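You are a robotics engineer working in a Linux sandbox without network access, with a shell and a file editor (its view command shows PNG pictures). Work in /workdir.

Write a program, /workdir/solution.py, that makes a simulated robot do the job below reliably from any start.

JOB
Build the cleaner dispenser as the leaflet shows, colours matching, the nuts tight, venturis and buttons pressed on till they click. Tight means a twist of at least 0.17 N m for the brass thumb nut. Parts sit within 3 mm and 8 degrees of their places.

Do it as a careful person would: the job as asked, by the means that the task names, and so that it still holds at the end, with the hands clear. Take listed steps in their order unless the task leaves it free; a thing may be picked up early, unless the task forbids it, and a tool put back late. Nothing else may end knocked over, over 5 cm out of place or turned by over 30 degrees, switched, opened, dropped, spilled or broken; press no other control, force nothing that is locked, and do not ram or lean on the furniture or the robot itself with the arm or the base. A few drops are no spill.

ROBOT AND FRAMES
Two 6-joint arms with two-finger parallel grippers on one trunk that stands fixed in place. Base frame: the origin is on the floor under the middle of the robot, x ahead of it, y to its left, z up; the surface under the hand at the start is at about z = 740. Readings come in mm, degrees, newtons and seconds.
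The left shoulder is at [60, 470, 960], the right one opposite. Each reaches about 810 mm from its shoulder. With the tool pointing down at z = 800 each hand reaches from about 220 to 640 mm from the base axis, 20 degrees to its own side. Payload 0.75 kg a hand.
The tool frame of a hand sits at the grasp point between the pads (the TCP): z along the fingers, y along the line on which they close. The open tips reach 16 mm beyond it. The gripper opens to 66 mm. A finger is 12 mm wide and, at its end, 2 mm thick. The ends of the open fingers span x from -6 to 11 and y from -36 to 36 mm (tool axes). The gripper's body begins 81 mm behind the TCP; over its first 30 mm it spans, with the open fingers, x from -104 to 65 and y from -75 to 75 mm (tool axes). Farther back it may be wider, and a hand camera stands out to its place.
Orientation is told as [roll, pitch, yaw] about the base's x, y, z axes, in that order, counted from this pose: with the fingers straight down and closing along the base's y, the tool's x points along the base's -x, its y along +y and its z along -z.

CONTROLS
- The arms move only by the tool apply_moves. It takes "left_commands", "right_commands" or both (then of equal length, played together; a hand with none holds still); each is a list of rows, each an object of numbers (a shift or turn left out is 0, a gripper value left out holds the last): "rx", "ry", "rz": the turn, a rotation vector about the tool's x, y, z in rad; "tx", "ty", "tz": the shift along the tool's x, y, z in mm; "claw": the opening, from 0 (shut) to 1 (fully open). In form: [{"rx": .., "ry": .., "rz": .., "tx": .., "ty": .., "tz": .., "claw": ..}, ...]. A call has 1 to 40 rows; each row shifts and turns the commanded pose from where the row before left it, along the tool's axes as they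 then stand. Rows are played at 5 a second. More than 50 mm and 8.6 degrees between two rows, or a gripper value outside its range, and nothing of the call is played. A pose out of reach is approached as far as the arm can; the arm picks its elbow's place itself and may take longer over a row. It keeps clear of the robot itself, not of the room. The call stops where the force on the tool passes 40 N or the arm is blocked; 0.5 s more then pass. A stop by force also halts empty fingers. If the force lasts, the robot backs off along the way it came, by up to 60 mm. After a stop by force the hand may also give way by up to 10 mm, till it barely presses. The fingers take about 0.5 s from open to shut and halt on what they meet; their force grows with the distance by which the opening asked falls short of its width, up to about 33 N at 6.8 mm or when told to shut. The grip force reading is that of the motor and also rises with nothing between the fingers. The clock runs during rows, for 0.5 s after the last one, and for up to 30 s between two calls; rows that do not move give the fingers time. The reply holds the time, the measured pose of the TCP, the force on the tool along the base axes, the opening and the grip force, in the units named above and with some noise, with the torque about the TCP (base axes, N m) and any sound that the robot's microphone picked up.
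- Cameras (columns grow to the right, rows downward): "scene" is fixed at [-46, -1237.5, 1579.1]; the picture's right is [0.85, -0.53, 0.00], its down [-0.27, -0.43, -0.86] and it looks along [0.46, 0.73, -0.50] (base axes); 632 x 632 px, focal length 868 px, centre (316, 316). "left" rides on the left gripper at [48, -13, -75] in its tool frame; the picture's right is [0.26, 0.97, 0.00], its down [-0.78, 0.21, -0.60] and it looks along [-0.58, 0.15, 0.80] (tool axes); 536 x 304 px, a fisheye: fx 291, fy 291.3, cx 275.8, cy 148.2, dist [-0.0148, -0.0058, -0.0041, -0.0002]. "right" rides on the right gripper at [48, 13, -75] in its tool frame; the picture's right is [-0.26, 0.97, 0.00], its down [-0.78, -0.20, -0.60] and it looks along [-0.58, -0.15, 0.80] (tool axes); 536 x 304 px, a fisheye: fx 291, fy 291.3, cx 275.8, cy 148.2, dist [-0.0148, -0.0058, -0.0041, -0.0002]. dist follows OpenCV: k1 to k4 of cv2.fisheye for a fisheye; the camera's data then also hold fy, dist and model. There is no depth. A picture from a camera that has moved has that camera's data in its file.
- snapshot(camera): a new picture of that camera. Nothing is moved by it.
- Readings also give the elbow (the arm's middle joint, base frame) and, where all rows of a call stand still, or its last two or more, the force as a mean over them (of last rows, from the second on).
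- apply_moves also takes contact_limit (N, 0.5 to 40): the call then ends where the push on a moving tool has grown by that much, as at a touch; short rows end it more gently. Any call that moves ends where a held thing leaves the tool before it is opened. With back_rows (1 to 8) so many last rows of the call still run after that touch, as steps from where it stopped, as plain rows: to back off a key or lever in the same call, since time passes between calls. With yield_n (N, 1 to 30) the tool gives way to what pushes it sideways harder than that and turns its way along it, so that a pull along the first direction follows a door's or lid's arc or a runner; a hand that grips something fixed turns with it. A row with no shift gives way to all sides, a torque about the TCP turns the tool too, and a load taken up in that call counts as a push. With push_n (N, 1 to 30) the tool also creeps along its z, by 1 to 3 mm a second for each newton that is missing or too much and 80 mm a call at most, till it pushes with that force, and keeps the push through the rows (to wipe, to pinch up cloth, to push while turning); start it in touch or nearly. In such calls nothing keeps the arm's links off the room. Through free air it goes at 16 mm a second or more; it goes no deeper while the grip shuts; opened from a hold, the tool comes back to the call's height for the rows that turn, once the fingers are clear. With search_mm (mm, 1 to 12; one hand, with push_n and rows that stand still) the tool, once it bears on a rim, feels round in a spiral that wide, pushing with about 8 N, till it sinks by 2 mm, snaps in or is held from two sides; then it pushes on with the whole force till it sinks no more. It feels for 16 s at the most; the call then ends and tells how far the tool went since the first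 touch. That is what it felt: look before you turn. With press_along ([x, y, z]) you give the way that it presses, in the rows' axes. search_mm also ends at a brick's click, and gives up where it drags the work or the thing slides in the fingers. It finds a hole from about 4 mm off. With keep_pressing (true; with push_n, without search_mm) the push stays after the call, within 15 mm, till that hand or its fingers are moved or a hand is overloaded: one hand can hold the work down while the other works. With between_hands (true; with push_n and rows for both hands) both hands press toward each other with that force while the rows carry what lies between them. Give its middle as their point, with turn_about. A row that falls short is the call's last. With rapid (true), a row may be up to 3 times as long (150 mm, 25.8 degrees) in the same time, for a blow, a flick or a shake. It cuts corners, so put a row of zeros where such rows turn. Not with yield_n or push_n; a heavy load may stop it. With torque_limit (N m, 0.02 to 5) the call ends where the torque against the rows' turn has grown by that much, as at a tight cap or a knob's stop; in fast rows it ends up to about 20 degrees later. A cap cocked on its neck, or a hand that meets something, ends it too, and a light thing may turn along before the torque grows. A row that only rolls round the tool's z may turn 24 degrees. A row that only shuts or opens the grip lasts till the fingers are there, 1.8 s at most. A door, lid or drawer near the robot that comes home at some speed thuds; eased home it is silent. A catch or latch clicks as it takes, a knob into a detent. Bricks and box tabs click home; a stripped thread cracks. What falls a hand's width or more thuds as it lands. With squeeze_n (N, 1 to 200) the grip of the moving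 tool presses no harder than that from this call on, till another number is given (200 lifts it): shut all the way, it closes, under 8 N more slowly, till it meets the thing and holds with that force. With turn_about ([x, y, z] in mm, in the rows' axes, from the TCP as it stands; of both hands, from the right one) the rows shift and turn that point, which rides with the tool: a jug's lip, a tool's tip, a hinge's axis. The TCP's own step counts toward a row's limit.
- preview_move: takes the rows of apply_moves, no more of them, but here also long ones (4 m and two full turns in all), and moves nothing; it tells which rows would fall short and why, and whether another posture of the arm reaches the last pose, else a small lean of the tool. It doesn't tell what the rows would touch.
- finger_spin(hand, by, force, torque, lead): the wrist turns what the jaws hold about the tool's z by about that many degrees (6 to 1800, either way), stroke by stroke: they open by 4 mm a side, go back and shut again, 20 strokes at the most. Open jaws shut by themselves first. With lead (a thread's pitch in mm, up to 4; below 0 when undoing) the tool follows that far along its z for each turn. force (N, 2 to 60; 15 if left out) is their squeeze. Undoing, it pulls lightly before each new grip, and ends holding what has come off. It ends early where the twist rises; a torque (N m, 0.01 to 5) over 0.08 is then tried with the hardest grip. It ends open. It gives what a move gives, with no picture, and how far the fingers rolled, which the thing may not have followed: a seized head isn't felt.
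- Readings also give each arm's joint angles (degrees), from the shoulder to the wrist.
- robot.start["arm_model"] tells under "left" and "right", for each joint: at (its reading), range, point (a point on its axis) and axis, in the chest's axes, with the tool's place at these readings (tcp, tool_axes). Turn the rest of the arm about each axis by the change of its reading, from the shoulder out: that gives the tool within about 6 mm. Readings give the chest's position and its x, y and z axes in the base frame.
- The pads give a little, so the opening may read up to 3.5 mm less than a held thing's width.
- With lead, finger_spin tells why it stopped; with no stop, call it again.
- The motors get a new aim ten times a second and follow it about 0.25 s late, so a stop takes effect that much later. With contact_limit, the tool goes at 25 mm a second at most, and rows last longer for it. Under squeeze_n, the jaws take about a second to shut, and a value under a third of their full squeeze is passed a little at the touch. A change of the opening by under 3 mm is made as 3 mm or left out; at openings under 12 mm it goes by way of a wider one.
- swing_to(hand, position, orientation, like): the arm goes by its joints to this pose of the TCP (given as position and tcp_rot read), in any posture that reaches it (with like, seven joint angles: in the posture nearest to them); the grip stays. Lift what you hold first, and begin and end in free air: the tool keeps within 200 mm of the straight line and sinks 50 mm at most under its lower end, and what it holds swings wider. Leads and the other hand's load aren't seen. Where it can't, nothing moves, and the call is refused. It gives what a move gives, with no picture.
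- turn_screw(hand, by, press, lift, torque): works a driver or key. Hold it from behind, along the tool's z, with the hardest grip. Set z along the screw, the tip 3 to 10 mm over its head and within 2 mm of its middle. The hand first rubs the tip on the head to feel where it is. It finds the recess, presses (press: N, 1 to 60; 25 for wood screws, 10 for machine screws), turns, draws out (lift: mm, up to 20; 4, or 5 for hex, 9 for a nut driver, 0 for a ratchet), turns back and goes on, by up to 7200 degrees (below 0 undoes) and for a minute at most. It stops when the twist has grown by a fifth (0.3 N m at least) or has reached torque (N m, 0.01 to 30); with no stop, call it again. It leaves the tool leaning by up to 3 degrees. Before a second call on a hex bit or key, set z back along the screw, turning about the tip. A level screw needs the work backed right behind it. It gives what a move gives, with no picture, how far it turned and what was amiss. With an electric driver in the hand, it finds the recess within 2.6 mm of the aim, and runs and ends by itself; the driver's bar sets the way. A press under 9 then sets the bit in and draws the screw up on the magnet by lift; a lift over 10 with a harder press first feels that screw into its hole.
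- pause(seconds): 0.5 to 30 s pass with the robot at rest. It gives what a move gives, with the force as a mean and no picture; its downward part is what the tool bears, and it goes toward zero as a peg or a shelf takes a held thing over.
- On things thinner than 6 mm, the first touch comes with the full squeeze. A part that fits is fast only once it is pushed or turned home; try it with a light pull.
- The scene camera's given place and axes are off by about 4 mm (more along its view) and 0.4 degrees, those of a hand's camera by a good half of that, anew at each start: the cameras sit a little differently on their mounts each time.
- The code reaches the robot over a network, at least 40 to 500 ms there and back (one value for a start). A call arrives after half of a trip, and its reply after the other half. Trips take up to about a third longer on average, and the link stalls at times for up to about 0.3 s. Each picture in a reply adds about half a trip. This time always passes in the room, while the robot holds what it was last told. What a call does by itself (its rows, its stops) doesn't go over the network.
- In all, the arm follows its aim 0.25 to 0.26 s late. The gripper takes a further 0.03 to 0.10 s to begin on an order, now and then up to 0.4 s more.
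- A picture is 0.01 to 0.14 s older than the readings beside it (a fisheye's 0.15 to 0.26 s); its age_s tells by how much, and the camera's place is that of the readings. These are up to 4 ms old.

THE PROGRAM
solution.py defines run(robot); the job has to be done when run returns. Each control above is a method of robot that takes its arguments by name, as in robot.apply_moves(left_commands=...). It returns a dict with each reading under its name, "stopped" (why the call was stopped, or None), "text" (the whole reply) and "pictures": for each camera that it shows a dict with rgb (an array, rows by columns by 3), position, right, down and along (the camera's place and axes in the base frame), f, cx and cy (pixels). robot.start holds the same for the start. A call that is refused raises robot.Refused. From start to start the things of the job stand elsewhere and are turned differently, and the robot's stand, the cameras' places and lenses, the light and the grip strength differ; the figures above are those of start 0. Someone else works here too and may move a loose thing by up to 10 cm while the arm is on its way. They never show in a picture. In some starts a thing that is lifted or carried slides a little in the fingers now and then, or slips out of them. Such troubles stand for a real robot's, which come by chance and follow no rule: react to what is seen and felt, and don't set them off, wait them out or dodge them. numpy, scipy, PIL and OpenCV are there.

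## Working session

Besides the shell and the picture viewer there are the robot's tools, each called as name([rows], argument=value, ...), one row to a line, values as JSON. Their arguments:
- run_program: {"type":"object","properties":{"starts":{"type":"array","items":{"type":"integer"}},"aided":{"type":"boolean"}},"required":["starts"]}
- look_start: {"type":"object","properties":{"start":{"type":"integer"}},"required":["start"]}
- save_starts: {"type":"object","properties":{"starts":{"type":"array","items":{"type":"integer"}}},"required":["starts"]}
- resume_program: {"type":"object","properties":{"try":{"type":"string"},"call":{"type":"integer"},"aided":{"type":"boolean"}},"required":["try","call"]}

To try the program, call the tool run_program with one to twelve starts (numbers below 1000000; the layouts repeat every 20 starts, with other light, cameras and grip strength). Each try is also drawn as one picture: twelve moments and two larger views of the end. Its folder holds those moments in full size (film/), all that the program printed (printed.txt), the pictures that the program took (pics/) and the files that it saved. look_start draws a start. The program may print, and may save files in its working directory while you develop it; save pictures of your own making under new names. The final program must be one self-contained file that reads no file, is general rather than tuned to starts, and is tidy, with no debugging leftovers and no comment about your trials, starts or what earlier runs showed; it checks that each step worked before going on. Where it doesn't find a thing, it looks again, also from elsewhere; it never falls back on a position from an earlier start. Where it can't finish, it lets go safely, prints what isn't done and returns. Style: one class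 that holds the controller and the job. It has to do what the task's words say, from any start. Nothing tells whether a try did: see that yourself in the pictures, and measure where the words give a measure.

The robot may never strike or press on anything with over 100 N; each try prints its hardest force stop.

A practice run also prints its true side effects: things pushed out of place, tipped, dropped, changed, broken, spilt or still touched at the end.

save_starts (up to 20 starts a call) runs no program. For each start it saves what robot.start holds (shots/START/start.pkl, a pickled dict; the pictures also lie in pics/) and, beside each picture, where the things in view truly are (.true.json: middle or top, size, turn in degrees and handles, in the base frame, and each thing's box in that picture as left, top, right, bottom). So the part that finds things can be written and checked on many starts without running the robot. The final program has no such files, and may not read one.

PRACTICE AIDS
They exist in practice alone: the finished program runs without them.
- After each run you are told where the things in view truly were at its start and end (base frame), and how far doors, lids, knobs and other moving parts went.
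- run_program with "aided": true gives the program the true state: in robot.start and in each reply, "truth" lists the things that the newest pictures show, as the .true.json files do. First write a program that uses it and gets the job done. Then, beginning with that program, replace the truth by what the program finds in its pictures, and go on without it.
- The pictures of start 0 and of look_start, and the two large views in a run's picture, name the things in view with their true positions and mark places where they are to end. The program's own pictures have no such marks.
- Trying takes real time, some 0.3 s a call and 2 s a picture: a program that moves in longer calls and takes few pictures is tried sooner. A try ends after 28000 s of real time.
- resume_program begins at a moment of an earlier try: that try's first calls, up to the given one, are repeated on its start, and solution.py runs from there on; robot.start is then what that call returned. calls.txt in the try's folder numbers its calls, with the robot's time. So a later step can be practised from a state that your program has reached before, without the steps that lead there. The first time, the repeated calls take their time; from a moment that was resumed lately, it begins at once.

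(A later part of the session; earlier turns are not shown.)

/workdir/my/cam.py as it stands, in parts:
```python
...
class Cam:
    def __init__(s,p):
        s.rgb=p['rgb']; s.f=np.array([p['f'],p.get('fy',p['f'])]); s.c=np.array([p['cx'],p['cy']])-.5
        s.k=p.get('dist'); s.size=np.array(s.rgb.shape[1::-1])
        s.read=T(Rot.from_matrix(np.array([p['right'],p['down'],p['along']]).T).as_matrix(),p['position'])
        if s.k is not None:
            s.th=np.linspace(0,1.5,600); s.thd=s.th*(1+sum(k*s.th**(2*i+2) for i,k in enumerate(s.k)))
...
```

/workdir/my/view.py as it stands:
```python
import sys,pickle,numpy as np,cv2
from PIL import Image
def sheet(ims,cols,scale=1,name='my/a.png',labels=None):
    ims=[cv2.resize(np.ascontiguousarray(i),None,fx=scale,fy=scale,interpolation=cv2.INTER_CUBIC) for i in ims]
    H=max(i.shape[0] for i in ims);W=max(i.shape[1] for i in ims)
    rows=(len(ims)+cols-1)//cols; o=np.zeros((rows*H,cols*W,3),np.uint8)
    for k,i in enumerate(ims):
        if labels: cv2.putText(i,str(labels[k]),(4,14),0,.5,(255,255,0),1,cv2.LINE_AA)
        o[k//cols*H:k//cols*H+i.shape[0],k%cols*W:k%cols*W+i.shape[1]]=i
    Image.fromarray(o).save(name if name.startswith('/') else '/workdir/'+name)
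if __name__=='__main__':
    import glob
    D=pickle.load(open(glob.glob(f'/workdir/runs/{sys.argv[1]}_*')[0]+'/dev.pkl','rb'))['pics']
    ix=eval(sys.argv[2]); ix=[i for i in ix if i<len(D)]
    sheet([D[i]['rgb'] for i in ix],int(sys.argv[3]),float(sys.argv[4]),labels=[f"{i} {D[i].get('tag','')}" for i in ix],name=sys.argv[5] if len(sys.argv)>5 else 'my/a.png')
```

View /workdir/my/a.png

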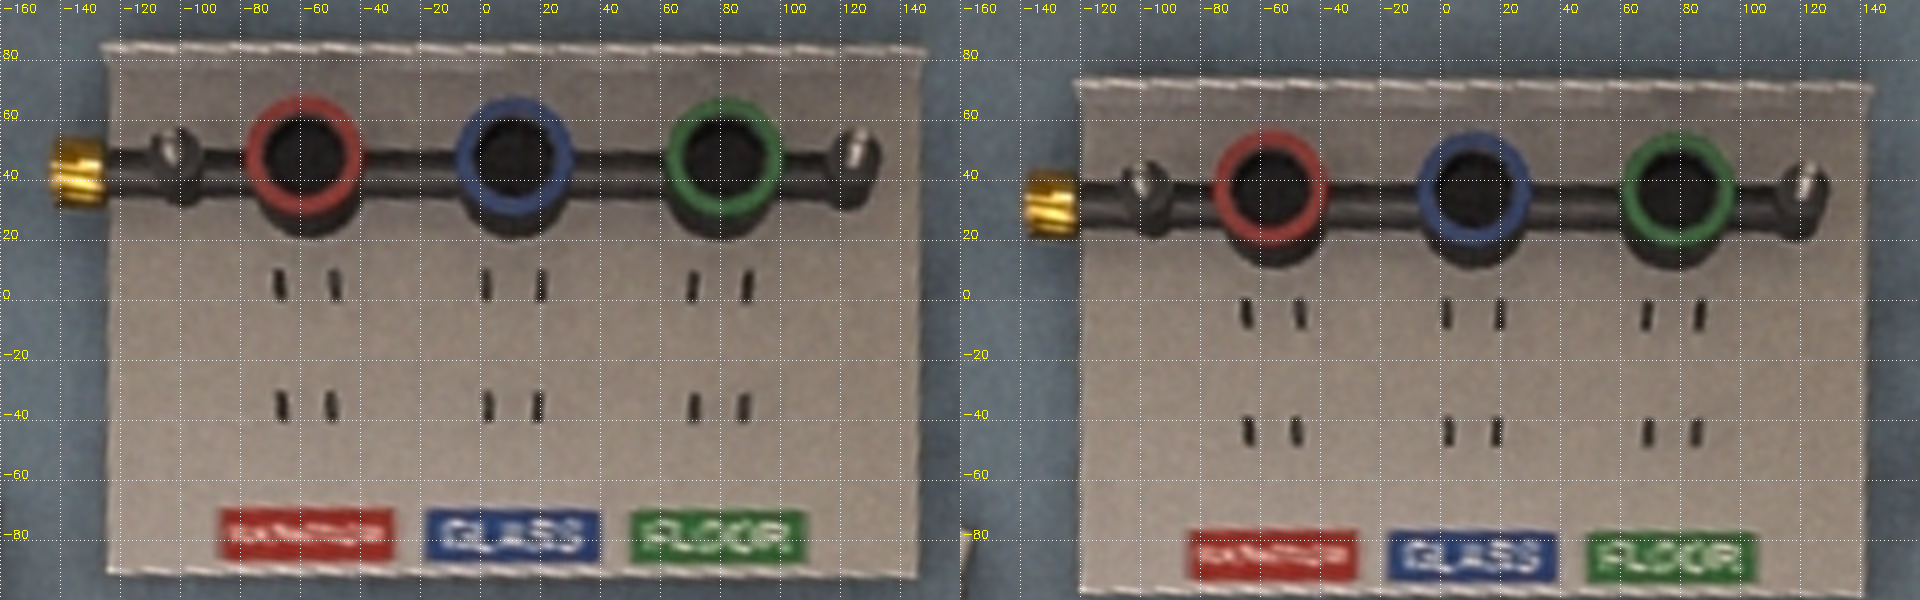

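View /workdir/my/b.png

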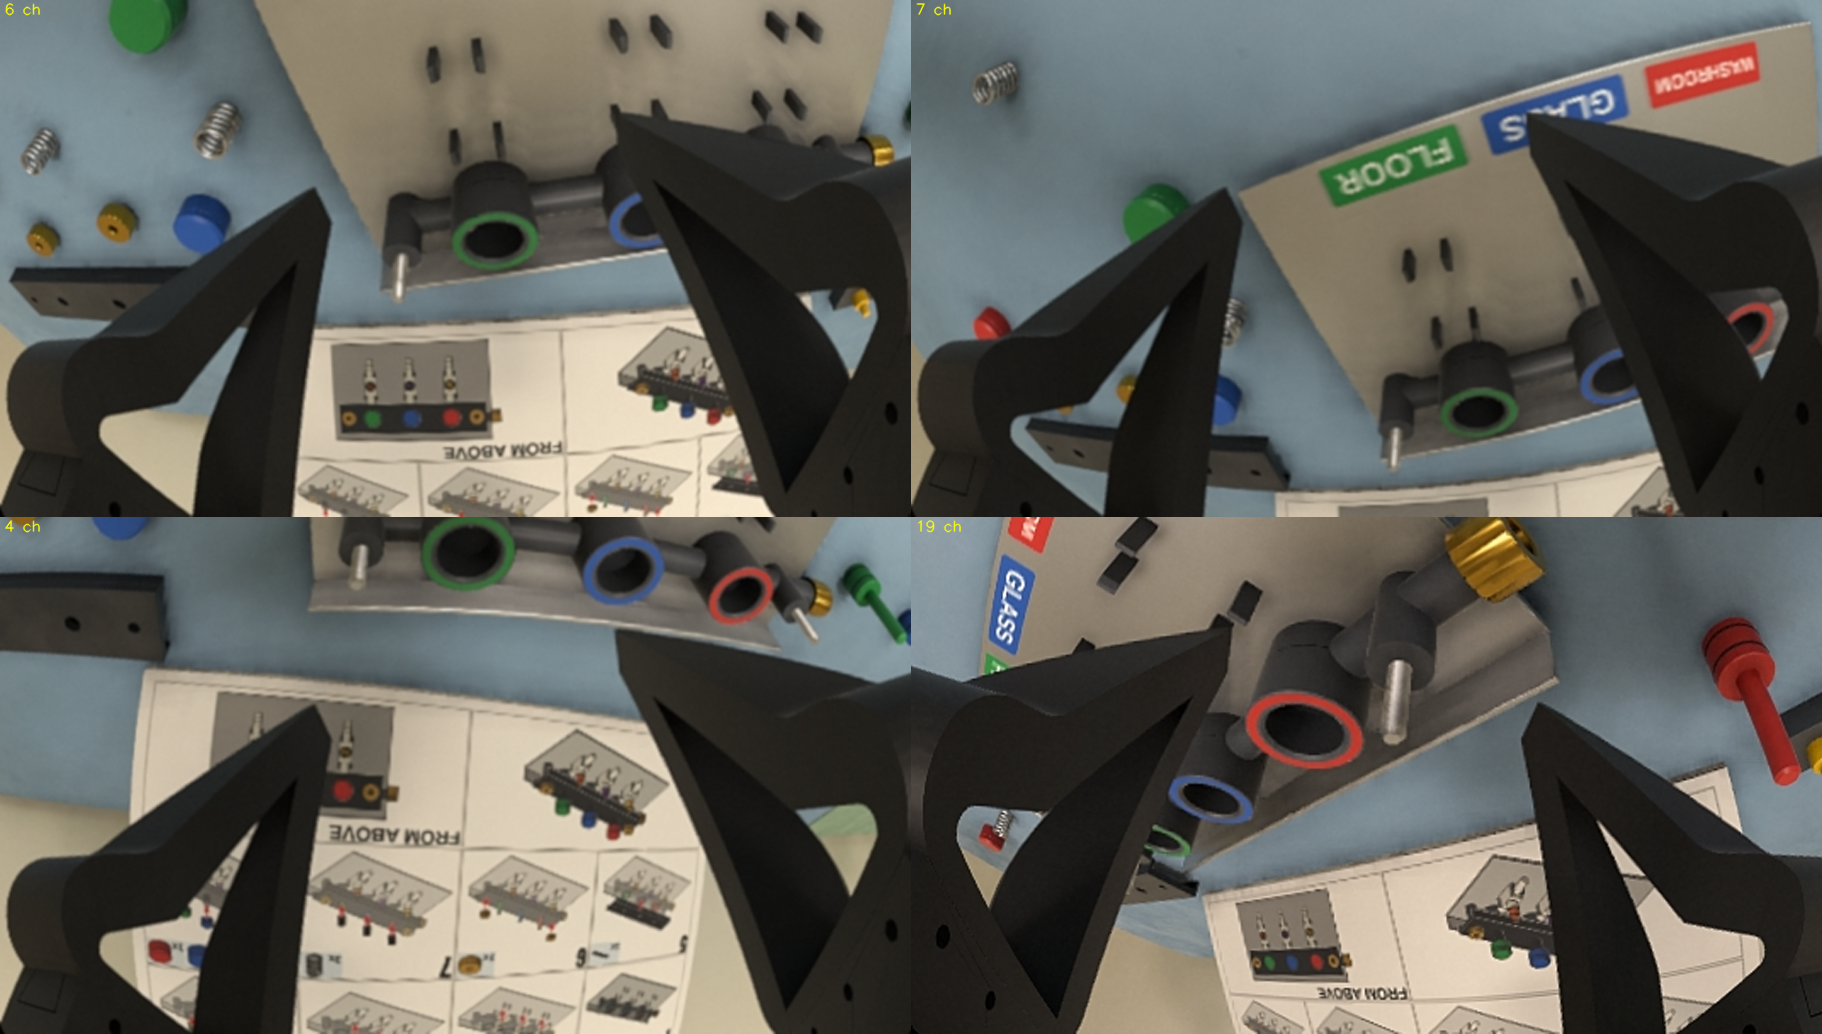

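```bash
cd /workdir; mkdir -p src; cat > src/a_geom.py <<'E'
from types import SimpleNamespace

import cv2
import numpy as np
from scipy.spatial.transform import Rotation

TABLE = 740.0
UP = np.array([0.0, 0.0, 1.0])
FINGERS_DOWN = np.diag([-1.0, 1.0, -1.0])


# ---------------------------------------------------------------- poses

def turn(vector):
    return cv2.Rodrigues(np.asarray(vector, float))[0]


def turn_vector(rotation):
    return Rotation.from_matrix(rotation).as_rotvec()


def about_z(degrees):
    return turn(UP * np.radians(degrees))


def pose(rotation, position):
    result = np.eye(4)
    result[:3, :3], result[:3, 3] = rotation, position
    return result


def shift(x, y, z):
    return pose(np.eye(3), [x, y, z])


def standing(x, y, yaw, z=TABLE):
    return pose(about_z(yaw), [x, y, z])


def inverse(frame):
    return pose(frame[:3, :3].T, -frame[:3, :3].T @ frame[:3, 3])


def carry(frame, points):
    return np.asarray(points, float) @ frame[:3, :3].T + frame[:3, 3]


def twist_pose(twist):
    """The pose of a small shift (mm) and turn (rad)."""
    return pose(turn(twist[3:]), twist[:3])


def pose_twist(frame):
    return np.r_[frame[:3, 3], turn_vector(frame[:3, :3])]


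def adjoint(frame):
    """Takes a twist from a frame's own axes and origin to those of its parent."""
    rotation = frame[:3, :3]
    result = np.kron(np.eye(2), rotation)
    result[:3, 3:] = np.cross(frame[:3, 3], rotation.T).T
    return result


def tool_axes(angles):
    return Rotation.from_euler("xyz", angles, degrees=True).as_matrix() @ FINGERS_DOWN


def unit(vector):
    vector = np.asarray(vector, float)
    return vector / (np.linalg.norm(vector, axis=-1, keepdims=True) + 1e-12)


def heading(vector):
    return float(np.degrees(np.arctan2(vector[1], vector[0])))


def wrap(degrees, period=360.0):
    return (degrees + period / 2) % period - period / 2


def angle_between(a, b):
    return float(np.degrees(np.arccos(np.clip(unit(a) @ unit(b), -1, 1))))


E
cat > src/c_vision.py <<'E'
# ---------------------------------------------------------------- cameras

def make_view(picture):
    """A picture with its lens, ready for measuring."""
    rgb = np.asarray(picture["rgb"], np.float32)
    axes = np.array([picture["right"], picture["down"], picture["along"]], float).T
    view = SimpleNamespace(
        rgb=cv2.GaussianBlur(rgb, (0, 0), 0.6), size=np.array(rgb.shape[1::-1]), dist=picture.get("dist"),
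        focal=np.array([picture["f"], picture.get("fy", picture["f"])], float),
        centre=np.array([picture["cx"], picture["cy"]], float) - 0.5,
        read=pose(Rotation.from_matrix(axes).as_matrix(), picture["position"]),
        hidden=np.zeros(rgb.shape[:2], bool), balance=np.zeros(3))
    return view


def distort(view, angle):
    return angle * (1 + sum(k * angle ** (2 * i + 2) for i, k in enumerate(view.dist)))


def project(view, points):
    points = np.asarray(points, float)
    if view.dist is None:
        return points[..., :2] / np.maximum(points[..., 2:], 1e-6) * view.focal + view.centre
    radius = np.hypot(points[..., 0], points[..., 1]) + 1e-9
    angle = np.minimum(np.arctan2(radius, points[..., 2]), 1.5)
    return points[..., :2] * (distort(view, angle) / radius)[..., None] * view.focal + view.centre


def sight_lines(view, pixels):
    flat = (np.asarray(pixels, float) - view.centre) / view.focal
    radius = np.hypot(flat[..., 0], flat[..., 1]) + 1e-9
    angles = np.linspace(0, 1.5, 600)
    angle = np.arctan(radius) if view.dist is None else np.interp(radius, distort(view, angles), angles)
    return np.concatenate([flat * (np.sin(angle) / radius)[..., None], np.cos(angle)[..., None]], -1)


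def is_shown(view, pixels, border=3):
    inside = np.all((pixels >= border) & (pixels <= view.size - 1 - border), -1)
    at = np.clip(np.round(pixels).astype(int), 0, view.size - 1)
    return inside & ~view.hidden[at[..., 1], at[..., 0]]


def colours_at(image, pixels):
    grid = pixels.reshape(len(pixels), -1, 2).astype(np.float32)
    found = cv2.remap(image, grid, None, cv2.INTER_LINEAR, borderMode=cv2.BORDER_REPLICATE)
    return found.reshape(pixels.shape[:-1] + (3,))


def tone(rgb):
    """Log brightness and two log colour contrasts, which shade hardly changes."""
    rgb = np.maximum(rgb, 0)
    level = rgb.mean(-1, keepdims=True)
    red, green, blue = np.moveaxis(np.log(rgb + 0.15 * level + 6), -1, 0)
    return np.stack([np.log(level[..., 0] + 8), (red - blue) * 0.707, (2 * green - red - blue) * 0.408], -1)


# ---------------------------------------------------------------- solids

def cast(solid, origin, lines):
    """Where lines from one point first meet a solid: distance, piece and normal."""
    offset = (origin - solid.centre)[None]
    reciprocal = 1 / np.where(np.abs(lines) < 1e-9, 1e-9, lines)[:, None]
    middle, spread = -offset * reciprocal, solid.half[None] * np.abs(reciprocal)
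    enter, leave = middle - spread, middle + spread
    enter = np.where(solid.across[None], -np.inf, enter)
    leave = np.where(solid.across[None], np.inf, leave)
    face = enter.argmax(2)
    near, far = enter.max(2), leave.min(2)
    a = lines ** 2 @ solid.across.T + 1e-12
    b = lines @ (offset[0] * solid.across).T
    c = (offset[0] ** 2 * solid.across).sum(1) - solid.radius ** 2
    root = np.sqrt(np.maximum(b * b - a * c, 0))
    on_barrel = solid.round & ((-b - root) / a > near)
    near = np.where(on_barrel, (-b - root) / a, near)
    far = np.where(solid.round, np.minimum(far, (-b + root) / a), far)
    near = np.where((near < far) & (near > 0), near, np.inf)
    piece = near.argmin(1)
    each = np.arange(len(lines))
    distance = near[each, piece]
    radial = (origin + np.minimum(distance, 1e5)[:, None] * lines - solid.centre[piece]) * solid.across[piece]
    flat = -np.eye(3)[face[each, piece]] * np.sign(lines)
    barrel = on_barrel[each, piece]
    return distance, piece * 4 + np.where(barrel, 3, face[each, piece]), np.where(barrel[:, None], unit(radial), flat)


def outline(solid, origin, step):
    """Points on a solid's edges and contours as seen from a point, an angle of step apart."""
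    pieces, spots, tangents = [], [], []
    eye = np.eye(3)
    for index in np.flatnonzero(solid.drawn):
        half, gap = solid.half[index], step * np.linalg.norm(origin - solid.centre[index])
        toward = origin - solid.centre[index]
        lines = []
        if solid.round[index]:
            axis = int(np.argmin(solid.across[index]))
            first, second, radius = (axis + 1) % 3, (axis + 2) % 3, solid.radius[index]
            angles = np.linspace(0, 2 * np.pi, max(8, int(2 * np.pi * radius / gap)), endpoint=False)[:, None]
            for end in (1, -1) if half[axis] > 0.2 else (1 if toward[axis] > 0 else -1,):
                spots.append(np.cos(angles) * eye[first] + np.sin(angles) * eye[second] + end * eye[axis])
                tangents.append(np.cos(angles) * eye[second] - np.sin(angles) * eye[first])
                pieces.append(np.full(len(angles), index))
            away = np.hypot(toward[first], toward[second])
            if away > radius:
                for side in (1, -1):
                    angle = np.arctan2(toward[second], toward[first]) + side * np.arccos(radius / away)
                    lines.append((np.cos(angle) * eye[first] + np.sin(angle) * eye[second], axis))
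        else:
            for axis in range(3):
                first, second = (axis + 1) % 3, (axis + 2) % 3
                for a, b in ((1, 1), (1, -1), (-1, 1), (-1, -1)):
                    facing = a * toward[first] > half[first] or b * toward[second] > half[second]
                    if facing and (half[2] > 0.2 or axis == 2 or (a if first == 2 else b) > 0):
                        lines.append((a * eye[first] + b * eye[second], axis))
        for base, axis in lines:
            count = int(2 * half[axis] / gap + 0.5)
            along = (np.arange(count)[:, None] + 0.5) / max(count, 1) * 2 - 1
            spots.append(base + along * eye[axis])
            tangents.append(np.tile(eye[axis], (count, 1)))
            pieces.append(np.full(count, index))
    return np.concatenate(pieces), np.concatenate(spots), np.concatenate(tangents)


def render(view, bodies, pixels, up):
    """What the pixels should show, given solids and their poses in the camera's frame."""
    lines = sight_lines(view, pixels)
    depth = np.full(len(lines), np.inf)
    label = np.full(len(lines), -1)
    colour = np.tile(np.array(COLOURS["table"], float), (len(lines), 1))
    for number, (solid, frame) in enumerate(bodies):
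        middle = carry(frame, solid.middle)
        near = np.flatnonzero(middle @ middle - np.maximum(lines @ middle, 0) ** 2 < solid.extent ** 2)
        if len(near):
            distance, face, normal = cast(solid, inverse(frame)[:3, 3], lines[near] @ frame[:3, :3])
            front = distance < depth[near]
            light = 0.72 + 0.28 * normal[front] @ (up @ frame[:3, :3])
            near = near[front]
            depth[near], label[near] = distance[front], number * 1000 + face[front]
            colour[near] = solid.colour[face[front] // 4] * light[:, None]
    return depth, label, colour


def edge_points(view, bodies, chosen, up, spacing):
    """The visible edge points of the chosen bodies, with the colours due on their two sides."""
    rows = []
    for number in chosen:
        solid, frame = bodies[number]
        piece, spot, tangent = outline(solid, inverse(frame)[:3, 3], spacing / view.focal[0])
        point = carry(frame, solid.centre[piece] + spot * solid.half[piece])
        rows.append(np.c_[point, tangent @ frame[:3, :3].T, number * 250 + piece, spot])
    rows = np.vstack(rows)
    rows = rows[(rows[:, 2] > 5) & is_shown(view, project(view, rows[:, :3]))]
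    point, pixel = rows[:, :3], project(view, rows[:, :3])
    along = project(view, point + 0.05 * rows[:, 3:6]) - pixel
    normal = unit(along)[:, ::-1] * [1, -1]
    probes = pixel[:, None] + normal[:, None] * np.array([-2.0, -0.2, 0.2, 2.0])[:, None]
    depth, label, colour = render(view, bodies, probes.reshape(-1, 2), up)
    depth, label, colour = depth.reshape(-1, 4), label.reshape(-1, 4), colour.reshape(-1, 4, 3)
    distance = np.linalg.norm(point, axis=1)
    own = (label[:, 1:3] // 4 == rows[:, 6:7]) & (np.abs(depth[:, 1:3] - distance[:, None]) < 3 + 0.02 * distance[:, None])
    due = tone(colour[:, [0, 3]])
    contrast = np.linalg.norm((due[:, 1] - due[:, 0]) * [1, 2, 2], axis=1)
    clean = np.abs(tone(colour[:, 1:3]) - due).max((1, 2)) < 0.2 + 0.15 * contrast
    keep = own.any(1) & (label[:, 1] != label[:, 2]) & (contrast > 0.2) & clean
    return SimpleNamespace(point=point[keep], pixel=pixel[keep], normal=normal[keep], due=due[keep],
                           step=unit(colour[keep, 3] - colour[keep, 0]), open=label[keep][:, [0, 3]] < 0,
                           piece=rows[keep, 6].astype(int), spot=rows[keep, 7:])


def edge_likeness(view, edges, before, after):
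    """How well (0 to 1) the tones found on both sides of each edge point fit those that are due."""
    due, open_side = edges.due[:, None], edges.open[:, None]
    found = np.stack([before, after], 2) - view.balance
    slack = 0.11 + 0.22 * np.linalg.norm(due[..., 1:], axis=-1)
    slack = slack + 0.1 * np.linalg.norm(due[:, :, 0, 1:] - due[:, :, 1, 1:], axis=-1)[..., None]
    hue = np.exp(-0.5 * ((found[..., 1:] - due[..., 1:]) ** 2).sum(-1) / slack ** 2)
    hue = np.where(open_side, 0.3 + 0.7 * hue, hue).prod(-1)
    jump, due_jump = found[:, :, 1] - found[:, :, 0], due[:, :, 1] - due[:, :, 0]
    bright = np.exp(-0.5 * ((jump[..., 0] - due_jump[..., 0]) / (0.3 + 0.45 * np.abs(due_jump[..., 0]))) ** 2)
    weights = np.array([1.0, 4.0, 4.0])
    share = (jump * due_jump) @ weights / (due_jump ** 2 @ weights)
    return hue * bright * np.clip(share * 3, 0, 1)


def best_shifts(view, edges, reach, count):
    """The shifts of the whole outline in the picture that fit best."""
    stride = 2 if reach < 45 else 3
    line = np.arange(-(int(reach) // stride), int(reach) // stride + 1) * stride
    grid = np.stack(np.meshgrid(line, line), -1).reshape(-1, 2)
    some = slice(None, None, max(1, len(edges.point) // 140))
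    edges = SimpleNamespace(**{name: values[some] for name, values in vars(edges).items()})
    places = edges.pixel[:, None] + grid
    tones = tone(view.rgb).astype(np.float32)
    sides = [colours_at(tones, places + side * edges.normal[:, None]) for side in (-2.5, 2.5)]
    likeness = np.where(is_shown(view, places), edge_likeness(view, edges, *sides), 0.1)
    score = likeness.mean(0) * (1 - 0.25 * (grid ** 2).sum(1) / reach ** 2)
    found = []
    for _ in range(count):
        best = grid[score.argmax()]
        if found and score.max() < 0.7 * found[0][1]:
            break
        found.append((best, score.max()))
        score[np.linalg.norm(grid - best, axis=1) < 7] = -1
    return [best for best, _ in found]


def edge_candidates(view, edges, reach):
    """Along each edge point's normal: where the picture has edges, and how well each fits."""
    offsets = np.arange(-reach - 2, reach + 2.1, 0.5)
    places = edges.pixel[:, None] + edges.normal[:, None] * offsets[:, None]
    aside = edges.normal[:, None, ::-1] * [1, -1]
    profile = sum(colours_at(view.rgb, places + k * aside) for k in (-1, 0, 1)) / 3
    level = (profile * edges.step[:, None]).sum(-1)
    slope = level[:, 2:] - level[:, :-2]
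    left, mid, right = slope[:, 2:-4], slope[:, 3:-3], slope[:, 4:-2]
    peak = (mid > left) & (mid >= right) & (mid > 1.2) & is_shown(view, places[:, 4:-4])
    where = offsets[4:-4] + 0.25 * (left - right) / np.minimum(left + right - 2 * mid, -1e-6) * peak
    tones = tone(profile)
    return where, edge_likeness(view, edges, tones[:, :-8], tones[:, 8:]) * peak


def pixel_jacobian(view, points):
    """How pixels move with a twist of the points in the camera's frame."""
    base = project(view, points)
    by_shift = np.stack([(project(view, points + 0.01 * axis) - base) / 0.01 for axis in np.eye(3)], -1)
    return np.concatenate([by_shift, np.cross(points[:, None], by_shift)], -1)


def settle_outline(view, bodies, chosen, up, prior, twist):
    """Draws the outline onto the picture's edges, from a first twist of the chosen bodies."""
    weight_of_prior = np.linalg.inv(prior)
    for reach, widths in ((8, (4, 3, 2.2, 1.6)), (5, (2.2, 1.5, 1.1)), (3, (1.2, 0.9, 0.7, 0.7))):
        moved = [(solid, twist_pose(twist) @ frame if k in chosen else frame)
                 for k, (solid, frame) in enumerate(bodies)]
        edges = edge_points(view, moved, chosen, up, 4.0)
        if len(edges.point) < 8:
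            return None
        where, likeness = edge_candidates(view, edges, reach)
        slopes = np.einsum("ni,nij->nj", edges.normal, pixel_jacobian(view, edges.point))
        change = np.zeros(6)
        for width in widths:
            miss = where - (slopes @ change)[:, None]
            share = likeness * np.exp(-0.5 * (miss / width) ** 2)
            total = share.sum(1)
            trust = total / (total + 0.1)
            scale = 1 / (max(width, 0.8) ** 2 * max(1.0, np.sqrt(trust.sum() / 12)))
            miss = (share * miss).sum(1) / (total + 1e-9)
            information = scale * slopes.T @ (slopes * trust[:, None])
            pull = scale * slopes.T @ (trust * miss)
            last = np.linalg.solve(information + weight_of_prior, pull - weight_of_prior @ (twist + change))
            change = change + last
        twist = pose_twist(twist_pose(change) @ twist_pose(twist))
    return SimpleNamespace(twist=twist, information=information, pull=pull - information @ last,
                           quality=float(trust.mean()), support=float(trust.sum()), edges=edges, trust=trust,
                           miss=miss + slopes @ (change - last), surprise=float(twist @ weight_of_prior @ twist))


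def fit(view, bodies, chosen, up, prior, tries=2):
    """Finds the twist (camera frame) that lays the chosen bodies on the picture; None if unseen."""
    edges = edge_points(view, bodies, chosen, up, 4.0)
    if len(edges.point) < 8:
        return None
    slopes = pixel_jacobian(view, edges.point)
    mean = slopes.mean(0)
    spread = mean @ prior @ mean.T
    reach = min(3 * np.sqrt(np.linalg.eigvalsh(spread)[1]), 75)
    starts = [np.zeros(2)] if reach < 6 else best_shifts(view, edges, reach, tries)
    gain = prior @ mean.T @ np.linalg.inv(spread + np.eye(2))
    results = [settle_outline(view, bodies, chosen, up, prior, gain @ start) for start in starts]
    results = [result for result in results if result is not None]
    return max(results, key=lambda r: r.quality * r.support ** 0.25 * np.exp(-r.surprise / 200), default=None)


E
cat > src/b_parts.py <<'E'
# ---------------------------------------------------------------- the parts, in mm, standing on z = 0

COLOURS = {
    "table": (112, 134, 148), "steel": (142, 134, 120), "wall": (95, 90, 85), "stud": (190, 185, 175),
    "grey": (66, 64, 62), "hole": (20, 20, 20), "black": (50, 47, 45), "white": (200, 192, 180),
    "brass": (160, 112, 35), "red": (172, 48, 38), "blue": (48, 82, 150), "green": (52, 120, 60),
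    "yellow": (205, 155, 30), "purple": (105, 48, 135), "orange": (200, 85, 28), "wire": (150, 148, 142),
    "port": (95, 88, 80)}


def block(colour, x, y, z, drawn=True):
    return np.mean([x, y, z], 1), np.ptp([x, y, z], axis=1) / 2, (0, 0, 0), COLOURS[colour], drawn


def rod(colour, radius, span, at=(0, 0), axis=2, drawn=True):
    return (np.insert(np.array(at, float), axis, np.mean(span)), np.insert([radius * 1.0] * 2, axis, np.ptp(span) / 2),
            np.arange(3) != axis, COLOURS[colour], drawn)


def spot(colour, radius, z, at=(0, 0), layer=1):
    return rod(colour, radius, (z, z + 0.02 * layer), at)


def make_solid(pieces):
    centre, half, across, colour, drawn = (np.array(column) for column in zip(*pieces))
    low, high = (centre - half).min(0), (centre + half).max(0)
    across = across.astype(bool)
    return SimpleNamespace(centre=centre, half=half, across=across, round=across.any(1),
                           radius=(half * across).max(1), colour=colour.astype(float), drawn=drawn,
                           low=low, high=high, middle=(low + high) / 2, extent=np.linalg.norm(high - low) / 2)


E
cat > my/v.py <<'E'
import glob,pickle,sys
for _f in ['a_geom','b_parts','c_vision']: exec(compile(open(f'/workdir/src/{_f}.py').read(),f'/workdir/src/{_f}.py','exec'))
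from view import sheet
def load(run): return pickle.load(open(glob.glob(f'/workdir/runs/{run}_*')[0]+'/dev.pkl','rb'))
def draw(p,view,r,s=2,crop=None):
    im=cv2.resize(np.ascontiguousarray(p['rgb']),None,fx=s,fy=s,interpolation=cv2.INTER_CUBIC)
    for rr in (r if isinstance(r,list) else [r]):
        if rr is None: continue
        for u,t in zip(rr.edges.pixel,rr.trust):
            c=np.round((u+.5)*s-.5).astype(int); cv2.circle(im,tuple(map(int,c)),1,(0,255,0) if t>.5 else (255,0,255),-1)
    return im
E
cat > my/models.py <<'E'
from v import *
CH=dict(th=2.,wall=40.,wy=83.,vy=43.,pitch=68.,vr=19.,vh=40.,ring=14.5,bore=12.5,sx=110.,pr=8.,ph=40.,sr=3.,sh=63.,pipe=8.,pz=20.,c1=7.,c2=-33.,g1=8.,g2=7.,ct=2.,cl=4.,chh=18.,ly=-74.,lw=29.,lh=9.,hw=135.,fy=-85.,br=11.,b0=-151.,b1=-133.)
def chassis(P):
    p=SimpleNamespace(**P)
    o=[block('steel',(-p.hw,p.hw),(p.fy,85),(0,p.th)),block('wall',(-p.hw,p.hw),(p.wy,85),(p.th,p.wall)),
       rod('grey',p.pipe,(p.b1,p.sx),(p.vy,p.pz),0),rod('brass',p.br,(p.b0,p.b1),(p.vy,p.pz),0)]
    for k,c in zip((-1,0,1),('red','blue','green')):
        x=k*p.pitch
        o+=[rod('grey',p.vr,(p.th,p.vh),(x,p.vy)),spot(c,p.vr,p.vh,(x,p.vy)),spot('grey',p.ring,p.vh,(x,p.vy),2),spot('hole',p.bore,p.vh,(x,p.vy),3),
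            block(c,(x-p.lw,x+p.lw),(p.ly-p.lh,p.ly+p.lh),(p.th,p.th+.05))]
        for y,g in((p.c1,p.g1),(p.c2,p.g2)):
            for s in(-1,1): o.append(block('black',(x+s*g,x+s*(g+p.ct)),(y-p.cl,y+p.cl),(p.th,p.chh)))
    for s in(-1,1): o+=[rod('grey',p.pr,(p.th,p.ph),(s*p.sx,p.vy)),rod('stud',p.sr,(p.ph,p.sh),(s*p.sx,p.vy))]
    return make_solid(o)
E
cat > my/t1.py <<'E'
from models import *
import time
D=load('007')['pics']; S=chassis(CH); M=standing(497,-21,-83)@shift(8,0,0)
# finger mask at full opening from the darkest common pixels
masks={}
for h in('left','right'):
    A=np.array([p['rgb'] for p in D if p['cam']==h and p['tag']=='cal']).mean(-1)
    m=(np.percentile(A,90,axis=0)<78); masks[h]=cv2.dilate(m.astype(np.uint8),np.ones((7,7)))>0
pickle.dump(masks,open('my/masks.pkl','wb'))
ims=[]
for i in [6,8,10,36,38,40]:
    p=D[i]; v=make_view(p); v.hidden=masks[p['cam']]; t=time.time()
    A=adjoint(shift(0,0,-50)); prior=A@np.diag([5,5,5,.05,.05,.05])**2@A.T
    r=fit(v,[(S,inverse(v.read)@M)],[0],UP@v.read[:3,:3],prior)
    print(i,time.time()-t,r.quality,r.support,r.twist[:3].round(1),np.degrees(r.twist[3:]).round(1))
    ims.append(draw(p,v,r,1.6))
sheet(ims,2)
E
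python3 my/t1.py
```

```text
6 0.20358967781066895 0.5795422846830447 276.4416697938123 [-3.1  6.6 -3.4] [1.2 0.9 1.7]
8 0.2219681739807129 0.6028796613557922 265.8699306579044 [-0.9  8.  -0. ] [ 1.6 -0.8  0.9]
10 0.15541720390319824 0.5796390001882098 189.5419530615446 [-3.1  5.4  0.9] [ 1.1 -0.8  1.8]
36 0.26807475090026855 0.6024695132061126 227.13100647870445 [-13.1  14.1  -7.2] [ 2.3  1.7 -3. ]
38 0.19454097747802734 0.6360162791896775 300.8357000567175 [-7.9  4.6 -0.7] [-2.1  0.9 -2.5]
40 0.2036290168762207 0.6275806067030181 316.3006257783211 [-5.5 13.6 -8.1] [ 2.4  0.5 -2.8]
```

View /workdir/my/a.png

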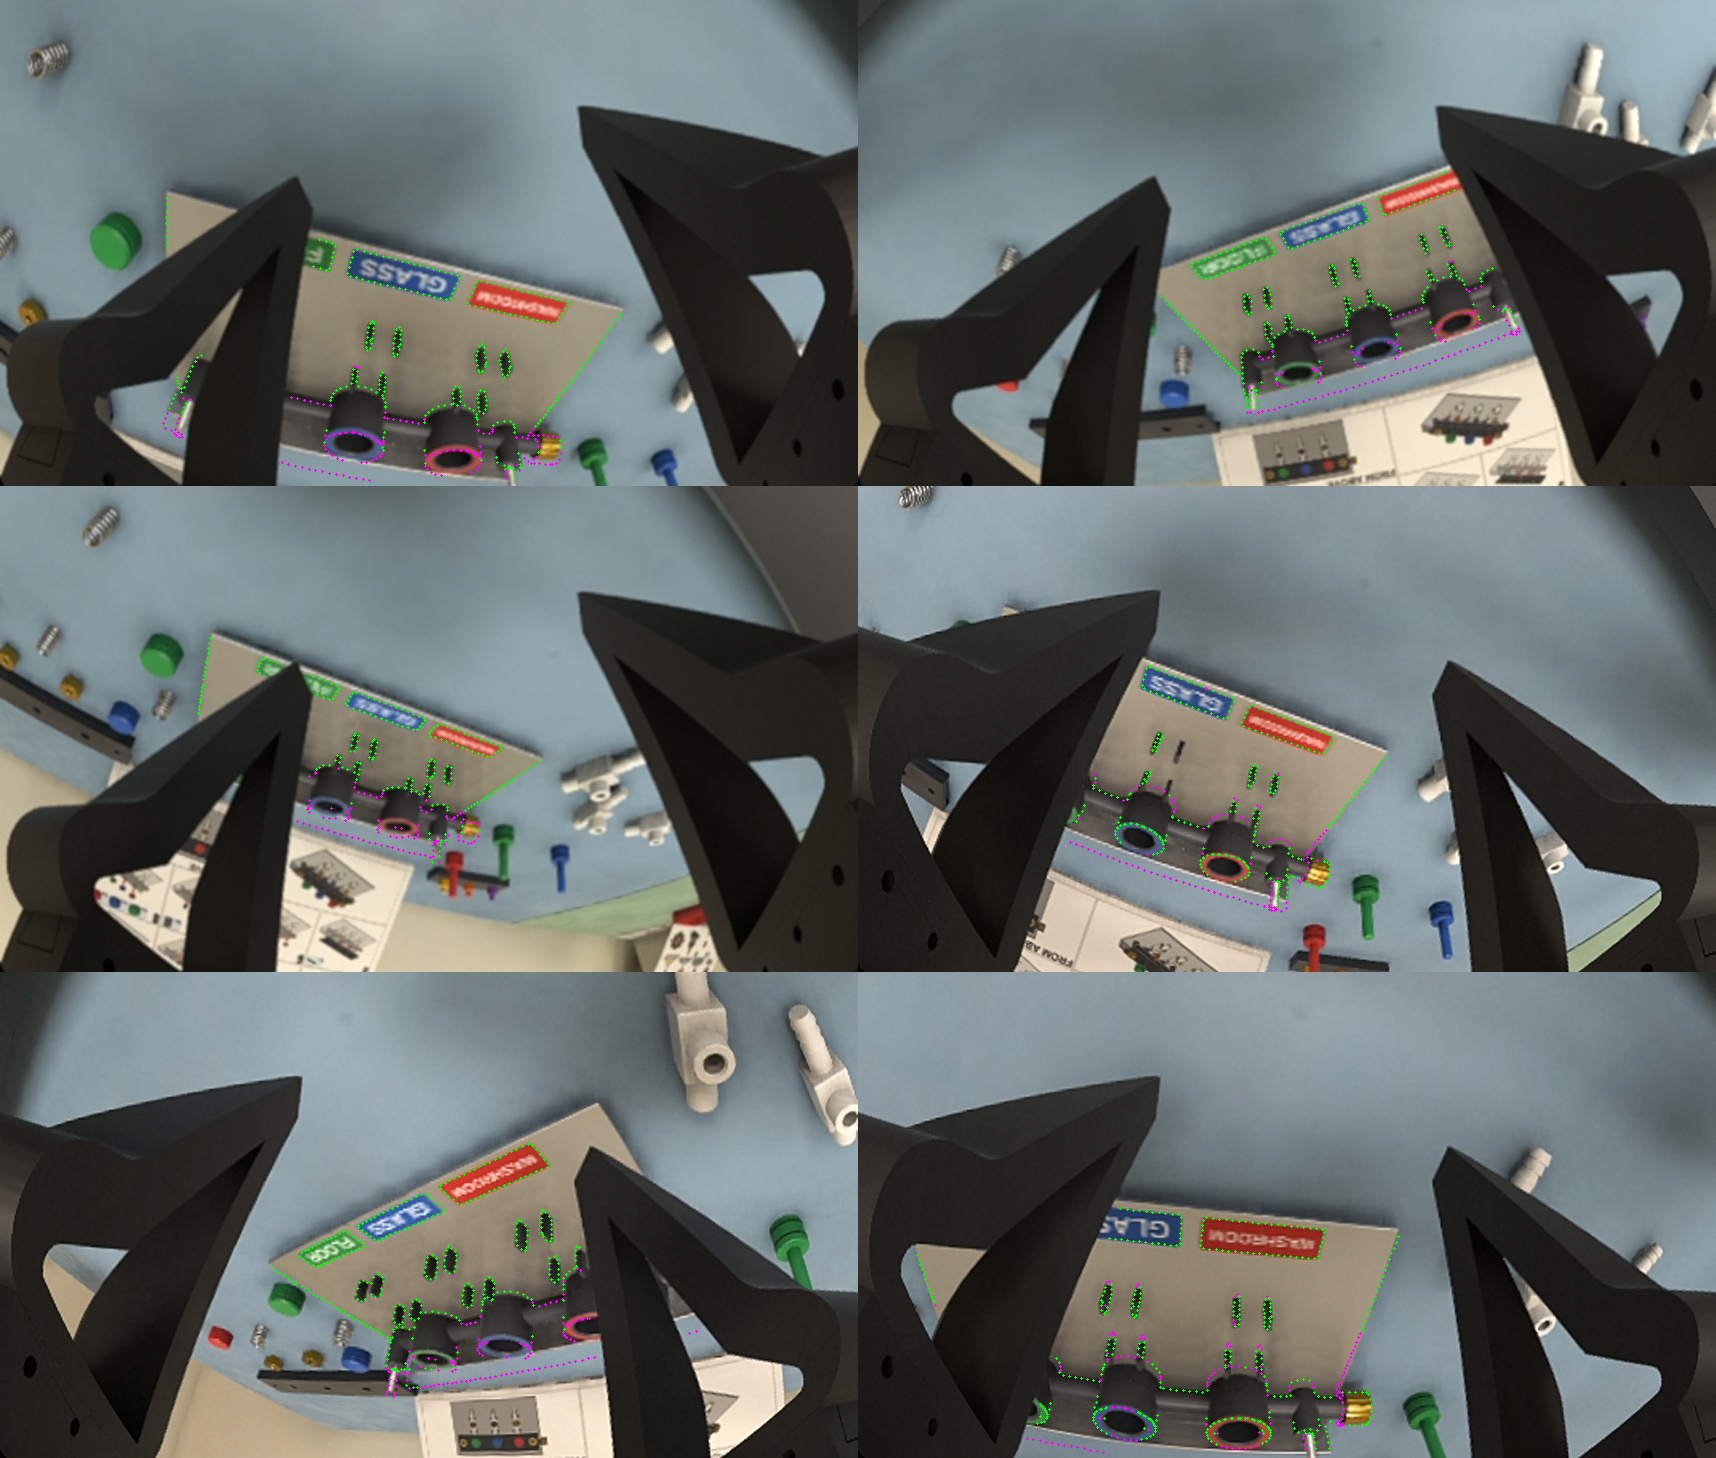

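```bash
cd /workdir; cat > my/ba.py <<'E'
from models import *
masks=pickle.load(open('/workdir/my/masks.pkl','rb'))
def mkview(p):
    v=make_view(p)
    if p['cam']!='scene': v.hidden=masks[p['cam']]
    return v
PRI=adjoint(shift(0,0,-50))@np.diag([5,5,5,.05,.05,.05])**2@adjoint(shift(0,0,-50)).T
def ba(build,P,obs,free,widths=(4,3,2,1.5,1.2,1,.8,.7),sp=2.,verbose=True):
    """obs: namespaces with view, T (body in cam), up, prior, T0, others"""
    P=dict(P); n=len(free)
    for w in widths:
        S=build(P); dS=[]
        for k in free:
            Q=dict(P); Q[k]+=.01; dS.append(build(Q))
        H=np.eye(n)/sp**2; g=np.zeros(n); back=[]; qs=[]
        for o in obs:
            e=edge_points(o.view,[(S,o.T)]+getattr(o,'others',[]),[0],o.up,3.)
            if len(e.point)<8: back.append(None); continue
            where,lk=edge_candidates(o.view,e,int(max(3,2.5*w)))
            sh=lk*np.exp(-.5*(where/w)**2); tot=sh.sum(1); tr=tot/(tot+.1); m=(sh*where).sum(1)/(tot+1e-9)
            Jp=pixel_jacobian(o.view,e.point); A=np.einsum('ni,nij->nj',e.normal,Jp)
            X=S.centre[e.piece]+e.spot*S.half[e.piece]
            B=np.stack([(((s.centre[e.piece]+e.spot*s.half[e.piece]-X)/.01@o.T[:3,:3].T)*A[:,:3]).sum(1) for s in dS],1)
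            W=tr/max(w,.7)**2/2; Wp=np.linalg.inv(o.prior); tw=pose_twist(o.T@inverse(o.T0))
            Haa=A.T@(A*W[:,None])+Wp; Hab=A.T@(B*W[:,None]); ga=A.T@(W*m)-Wp@tw
            K=np.linalg.solve(Haa,np.c_[Hab,ga]); H+=B.T@(B*W[:,None])-Hab.T@K[:,:-1]; g+=B.T@(W*m)-Hab.T@K[:,-1]; back.append(K)
            o.res=SimpleNamespace(edges=e,trust=tr); qs.append((tr.mean(),np.sqrt((tr*m*m).sum()/tr.sum())))
        d=np.linalg.solve(H,g)
        for k,x in zip(free,d): P[k]+=x
        for o,K in zip(obs,back):
            if K is not None: o.T=twist_pose(K[:,-1]-K[:,:-1]@d)@o.T
    sd=np.sqrt(np.diag(np.linalg.inv(H)))
    if verbose: print(len(obs),'views',np.mean(qs,0).round(2),' '.join(f'{k}={P[k]:.2f}({s:.2f})' for k,s in zip(free,sd)))
    return P
def start_obs(p,S,M,prior=PRI,minq=.4,mins=15):
    v=mkview(p); T0=inverse(v.read)@M; up=UP@v.read[:3,:3]
    r=fit(v,[(S,T0)],[0],up,prior)
    if r is None or r.quality<minq or r.support<mins: return None
    return SimpleNamespace(p=p,view=v,T0=T0,T=twist_pose(r.twist)@T0,up=up,prior=prior,res=r,M=M)
E
cat > my/t2.py <<'E'
from ba import *
CH.update(wall=32,pz=17,sh=63,vh=38,ph=38)
S=chassis(CH); obs=[]
for run,M,sel in(('007',standing(497,-21,-83),range(5,65)),('004',standing(536,-5,-82),[4,5,6,7,8,16,19]),('006',standing(536,-5,-82),[0,1,2]),('007',standing(536,-5,-82),[0,1])):
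    D=load(run)['pics']
    for i in sel:
        o=start_obs(D[i],S,M@shift(8,0,0))
        if o: obs.append(o)
        else: print('skip',run,i)
P=ba(chassis,CH,obs,[k for k in CH if k not in('hw',)])
P=ba(chassis,P,obs,[k for k in CH if k not in('hw',)],widths=(2,1.5,1,.8,.7,.7))
pickle.dump((P,[(o.p,o.T) for o in obs]),open('my/ch.pkl','wb'))
sheet([draw(o.p,o.view,o.res,1.6) for o in [obs[k] for k in(3,35,-2,-4,-6,-11)]],2)
E
time python3 my/t2.py
```

```text
skip 006 2
skip 007 1
70 views [0.76 0.35] th=5.96(0.04) wall=26.70(0.08) wy=84.68(0.09) vy=47.22(0.11) pitch=68.20(0.02) vr=18.52(0.02) vh=37.92(0.05) ring=14.64(0.03) bore=11.77(0.04) sx=110.26(0.04) pr=8.72(0.03) ph=38.10(0.07) sr=2.45(0.03) sh=57.76(0.16) pipe=7.85(0.03) pz=16.03(0.06) c1=11.36(0.12) c2=-28.65(0.12) g1=7.62(0.03) g2=6.70(0.02) ct=3.05(0.03) cl=3.24(0.03) chh=21.00(0.07) ly=-69.84(0.12) lw=28.73(0.03) lh=8.99(0.02) fy=-83.55(0.12) br=11.04(0.05) b0=-151.10(0.08) b1=-135.83(0.08)
70 views [0.76 0.35] th=5.94(0.04) wall=26.88(0.06) wy=84.98(0.04) vy=47.49(0.07) pitch=68.21(0.02) vr=18.51(0.02) vh=37.90(0.05) ring=14.64(0.03) bore=11.70(0.04) sx=110.27(0.04) pr=8.73(0.03) ph=38.06(0.07) sr=2.38(0.03) sh=57.01(0.15) pipe=7.83(0.03) pz=16.03(0.06) c1=11.63(0.09) c2=-28.39(0.09) g1=7.62(0.03) g2=6.70(0.02) ct=3.05(0.03) cl=3.24(0.03) chh=20.99(0.06) ly=-69.59(0.09) lw=28.73(0.03) lh=9.00(0.02) fy=-83.31(0.09) br=11.04(0.05) b0=-151.11(0.08) b1=-135.84(0.08)
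real	1m5.154s
user	1m41.464s
sys	0m3.389s
```

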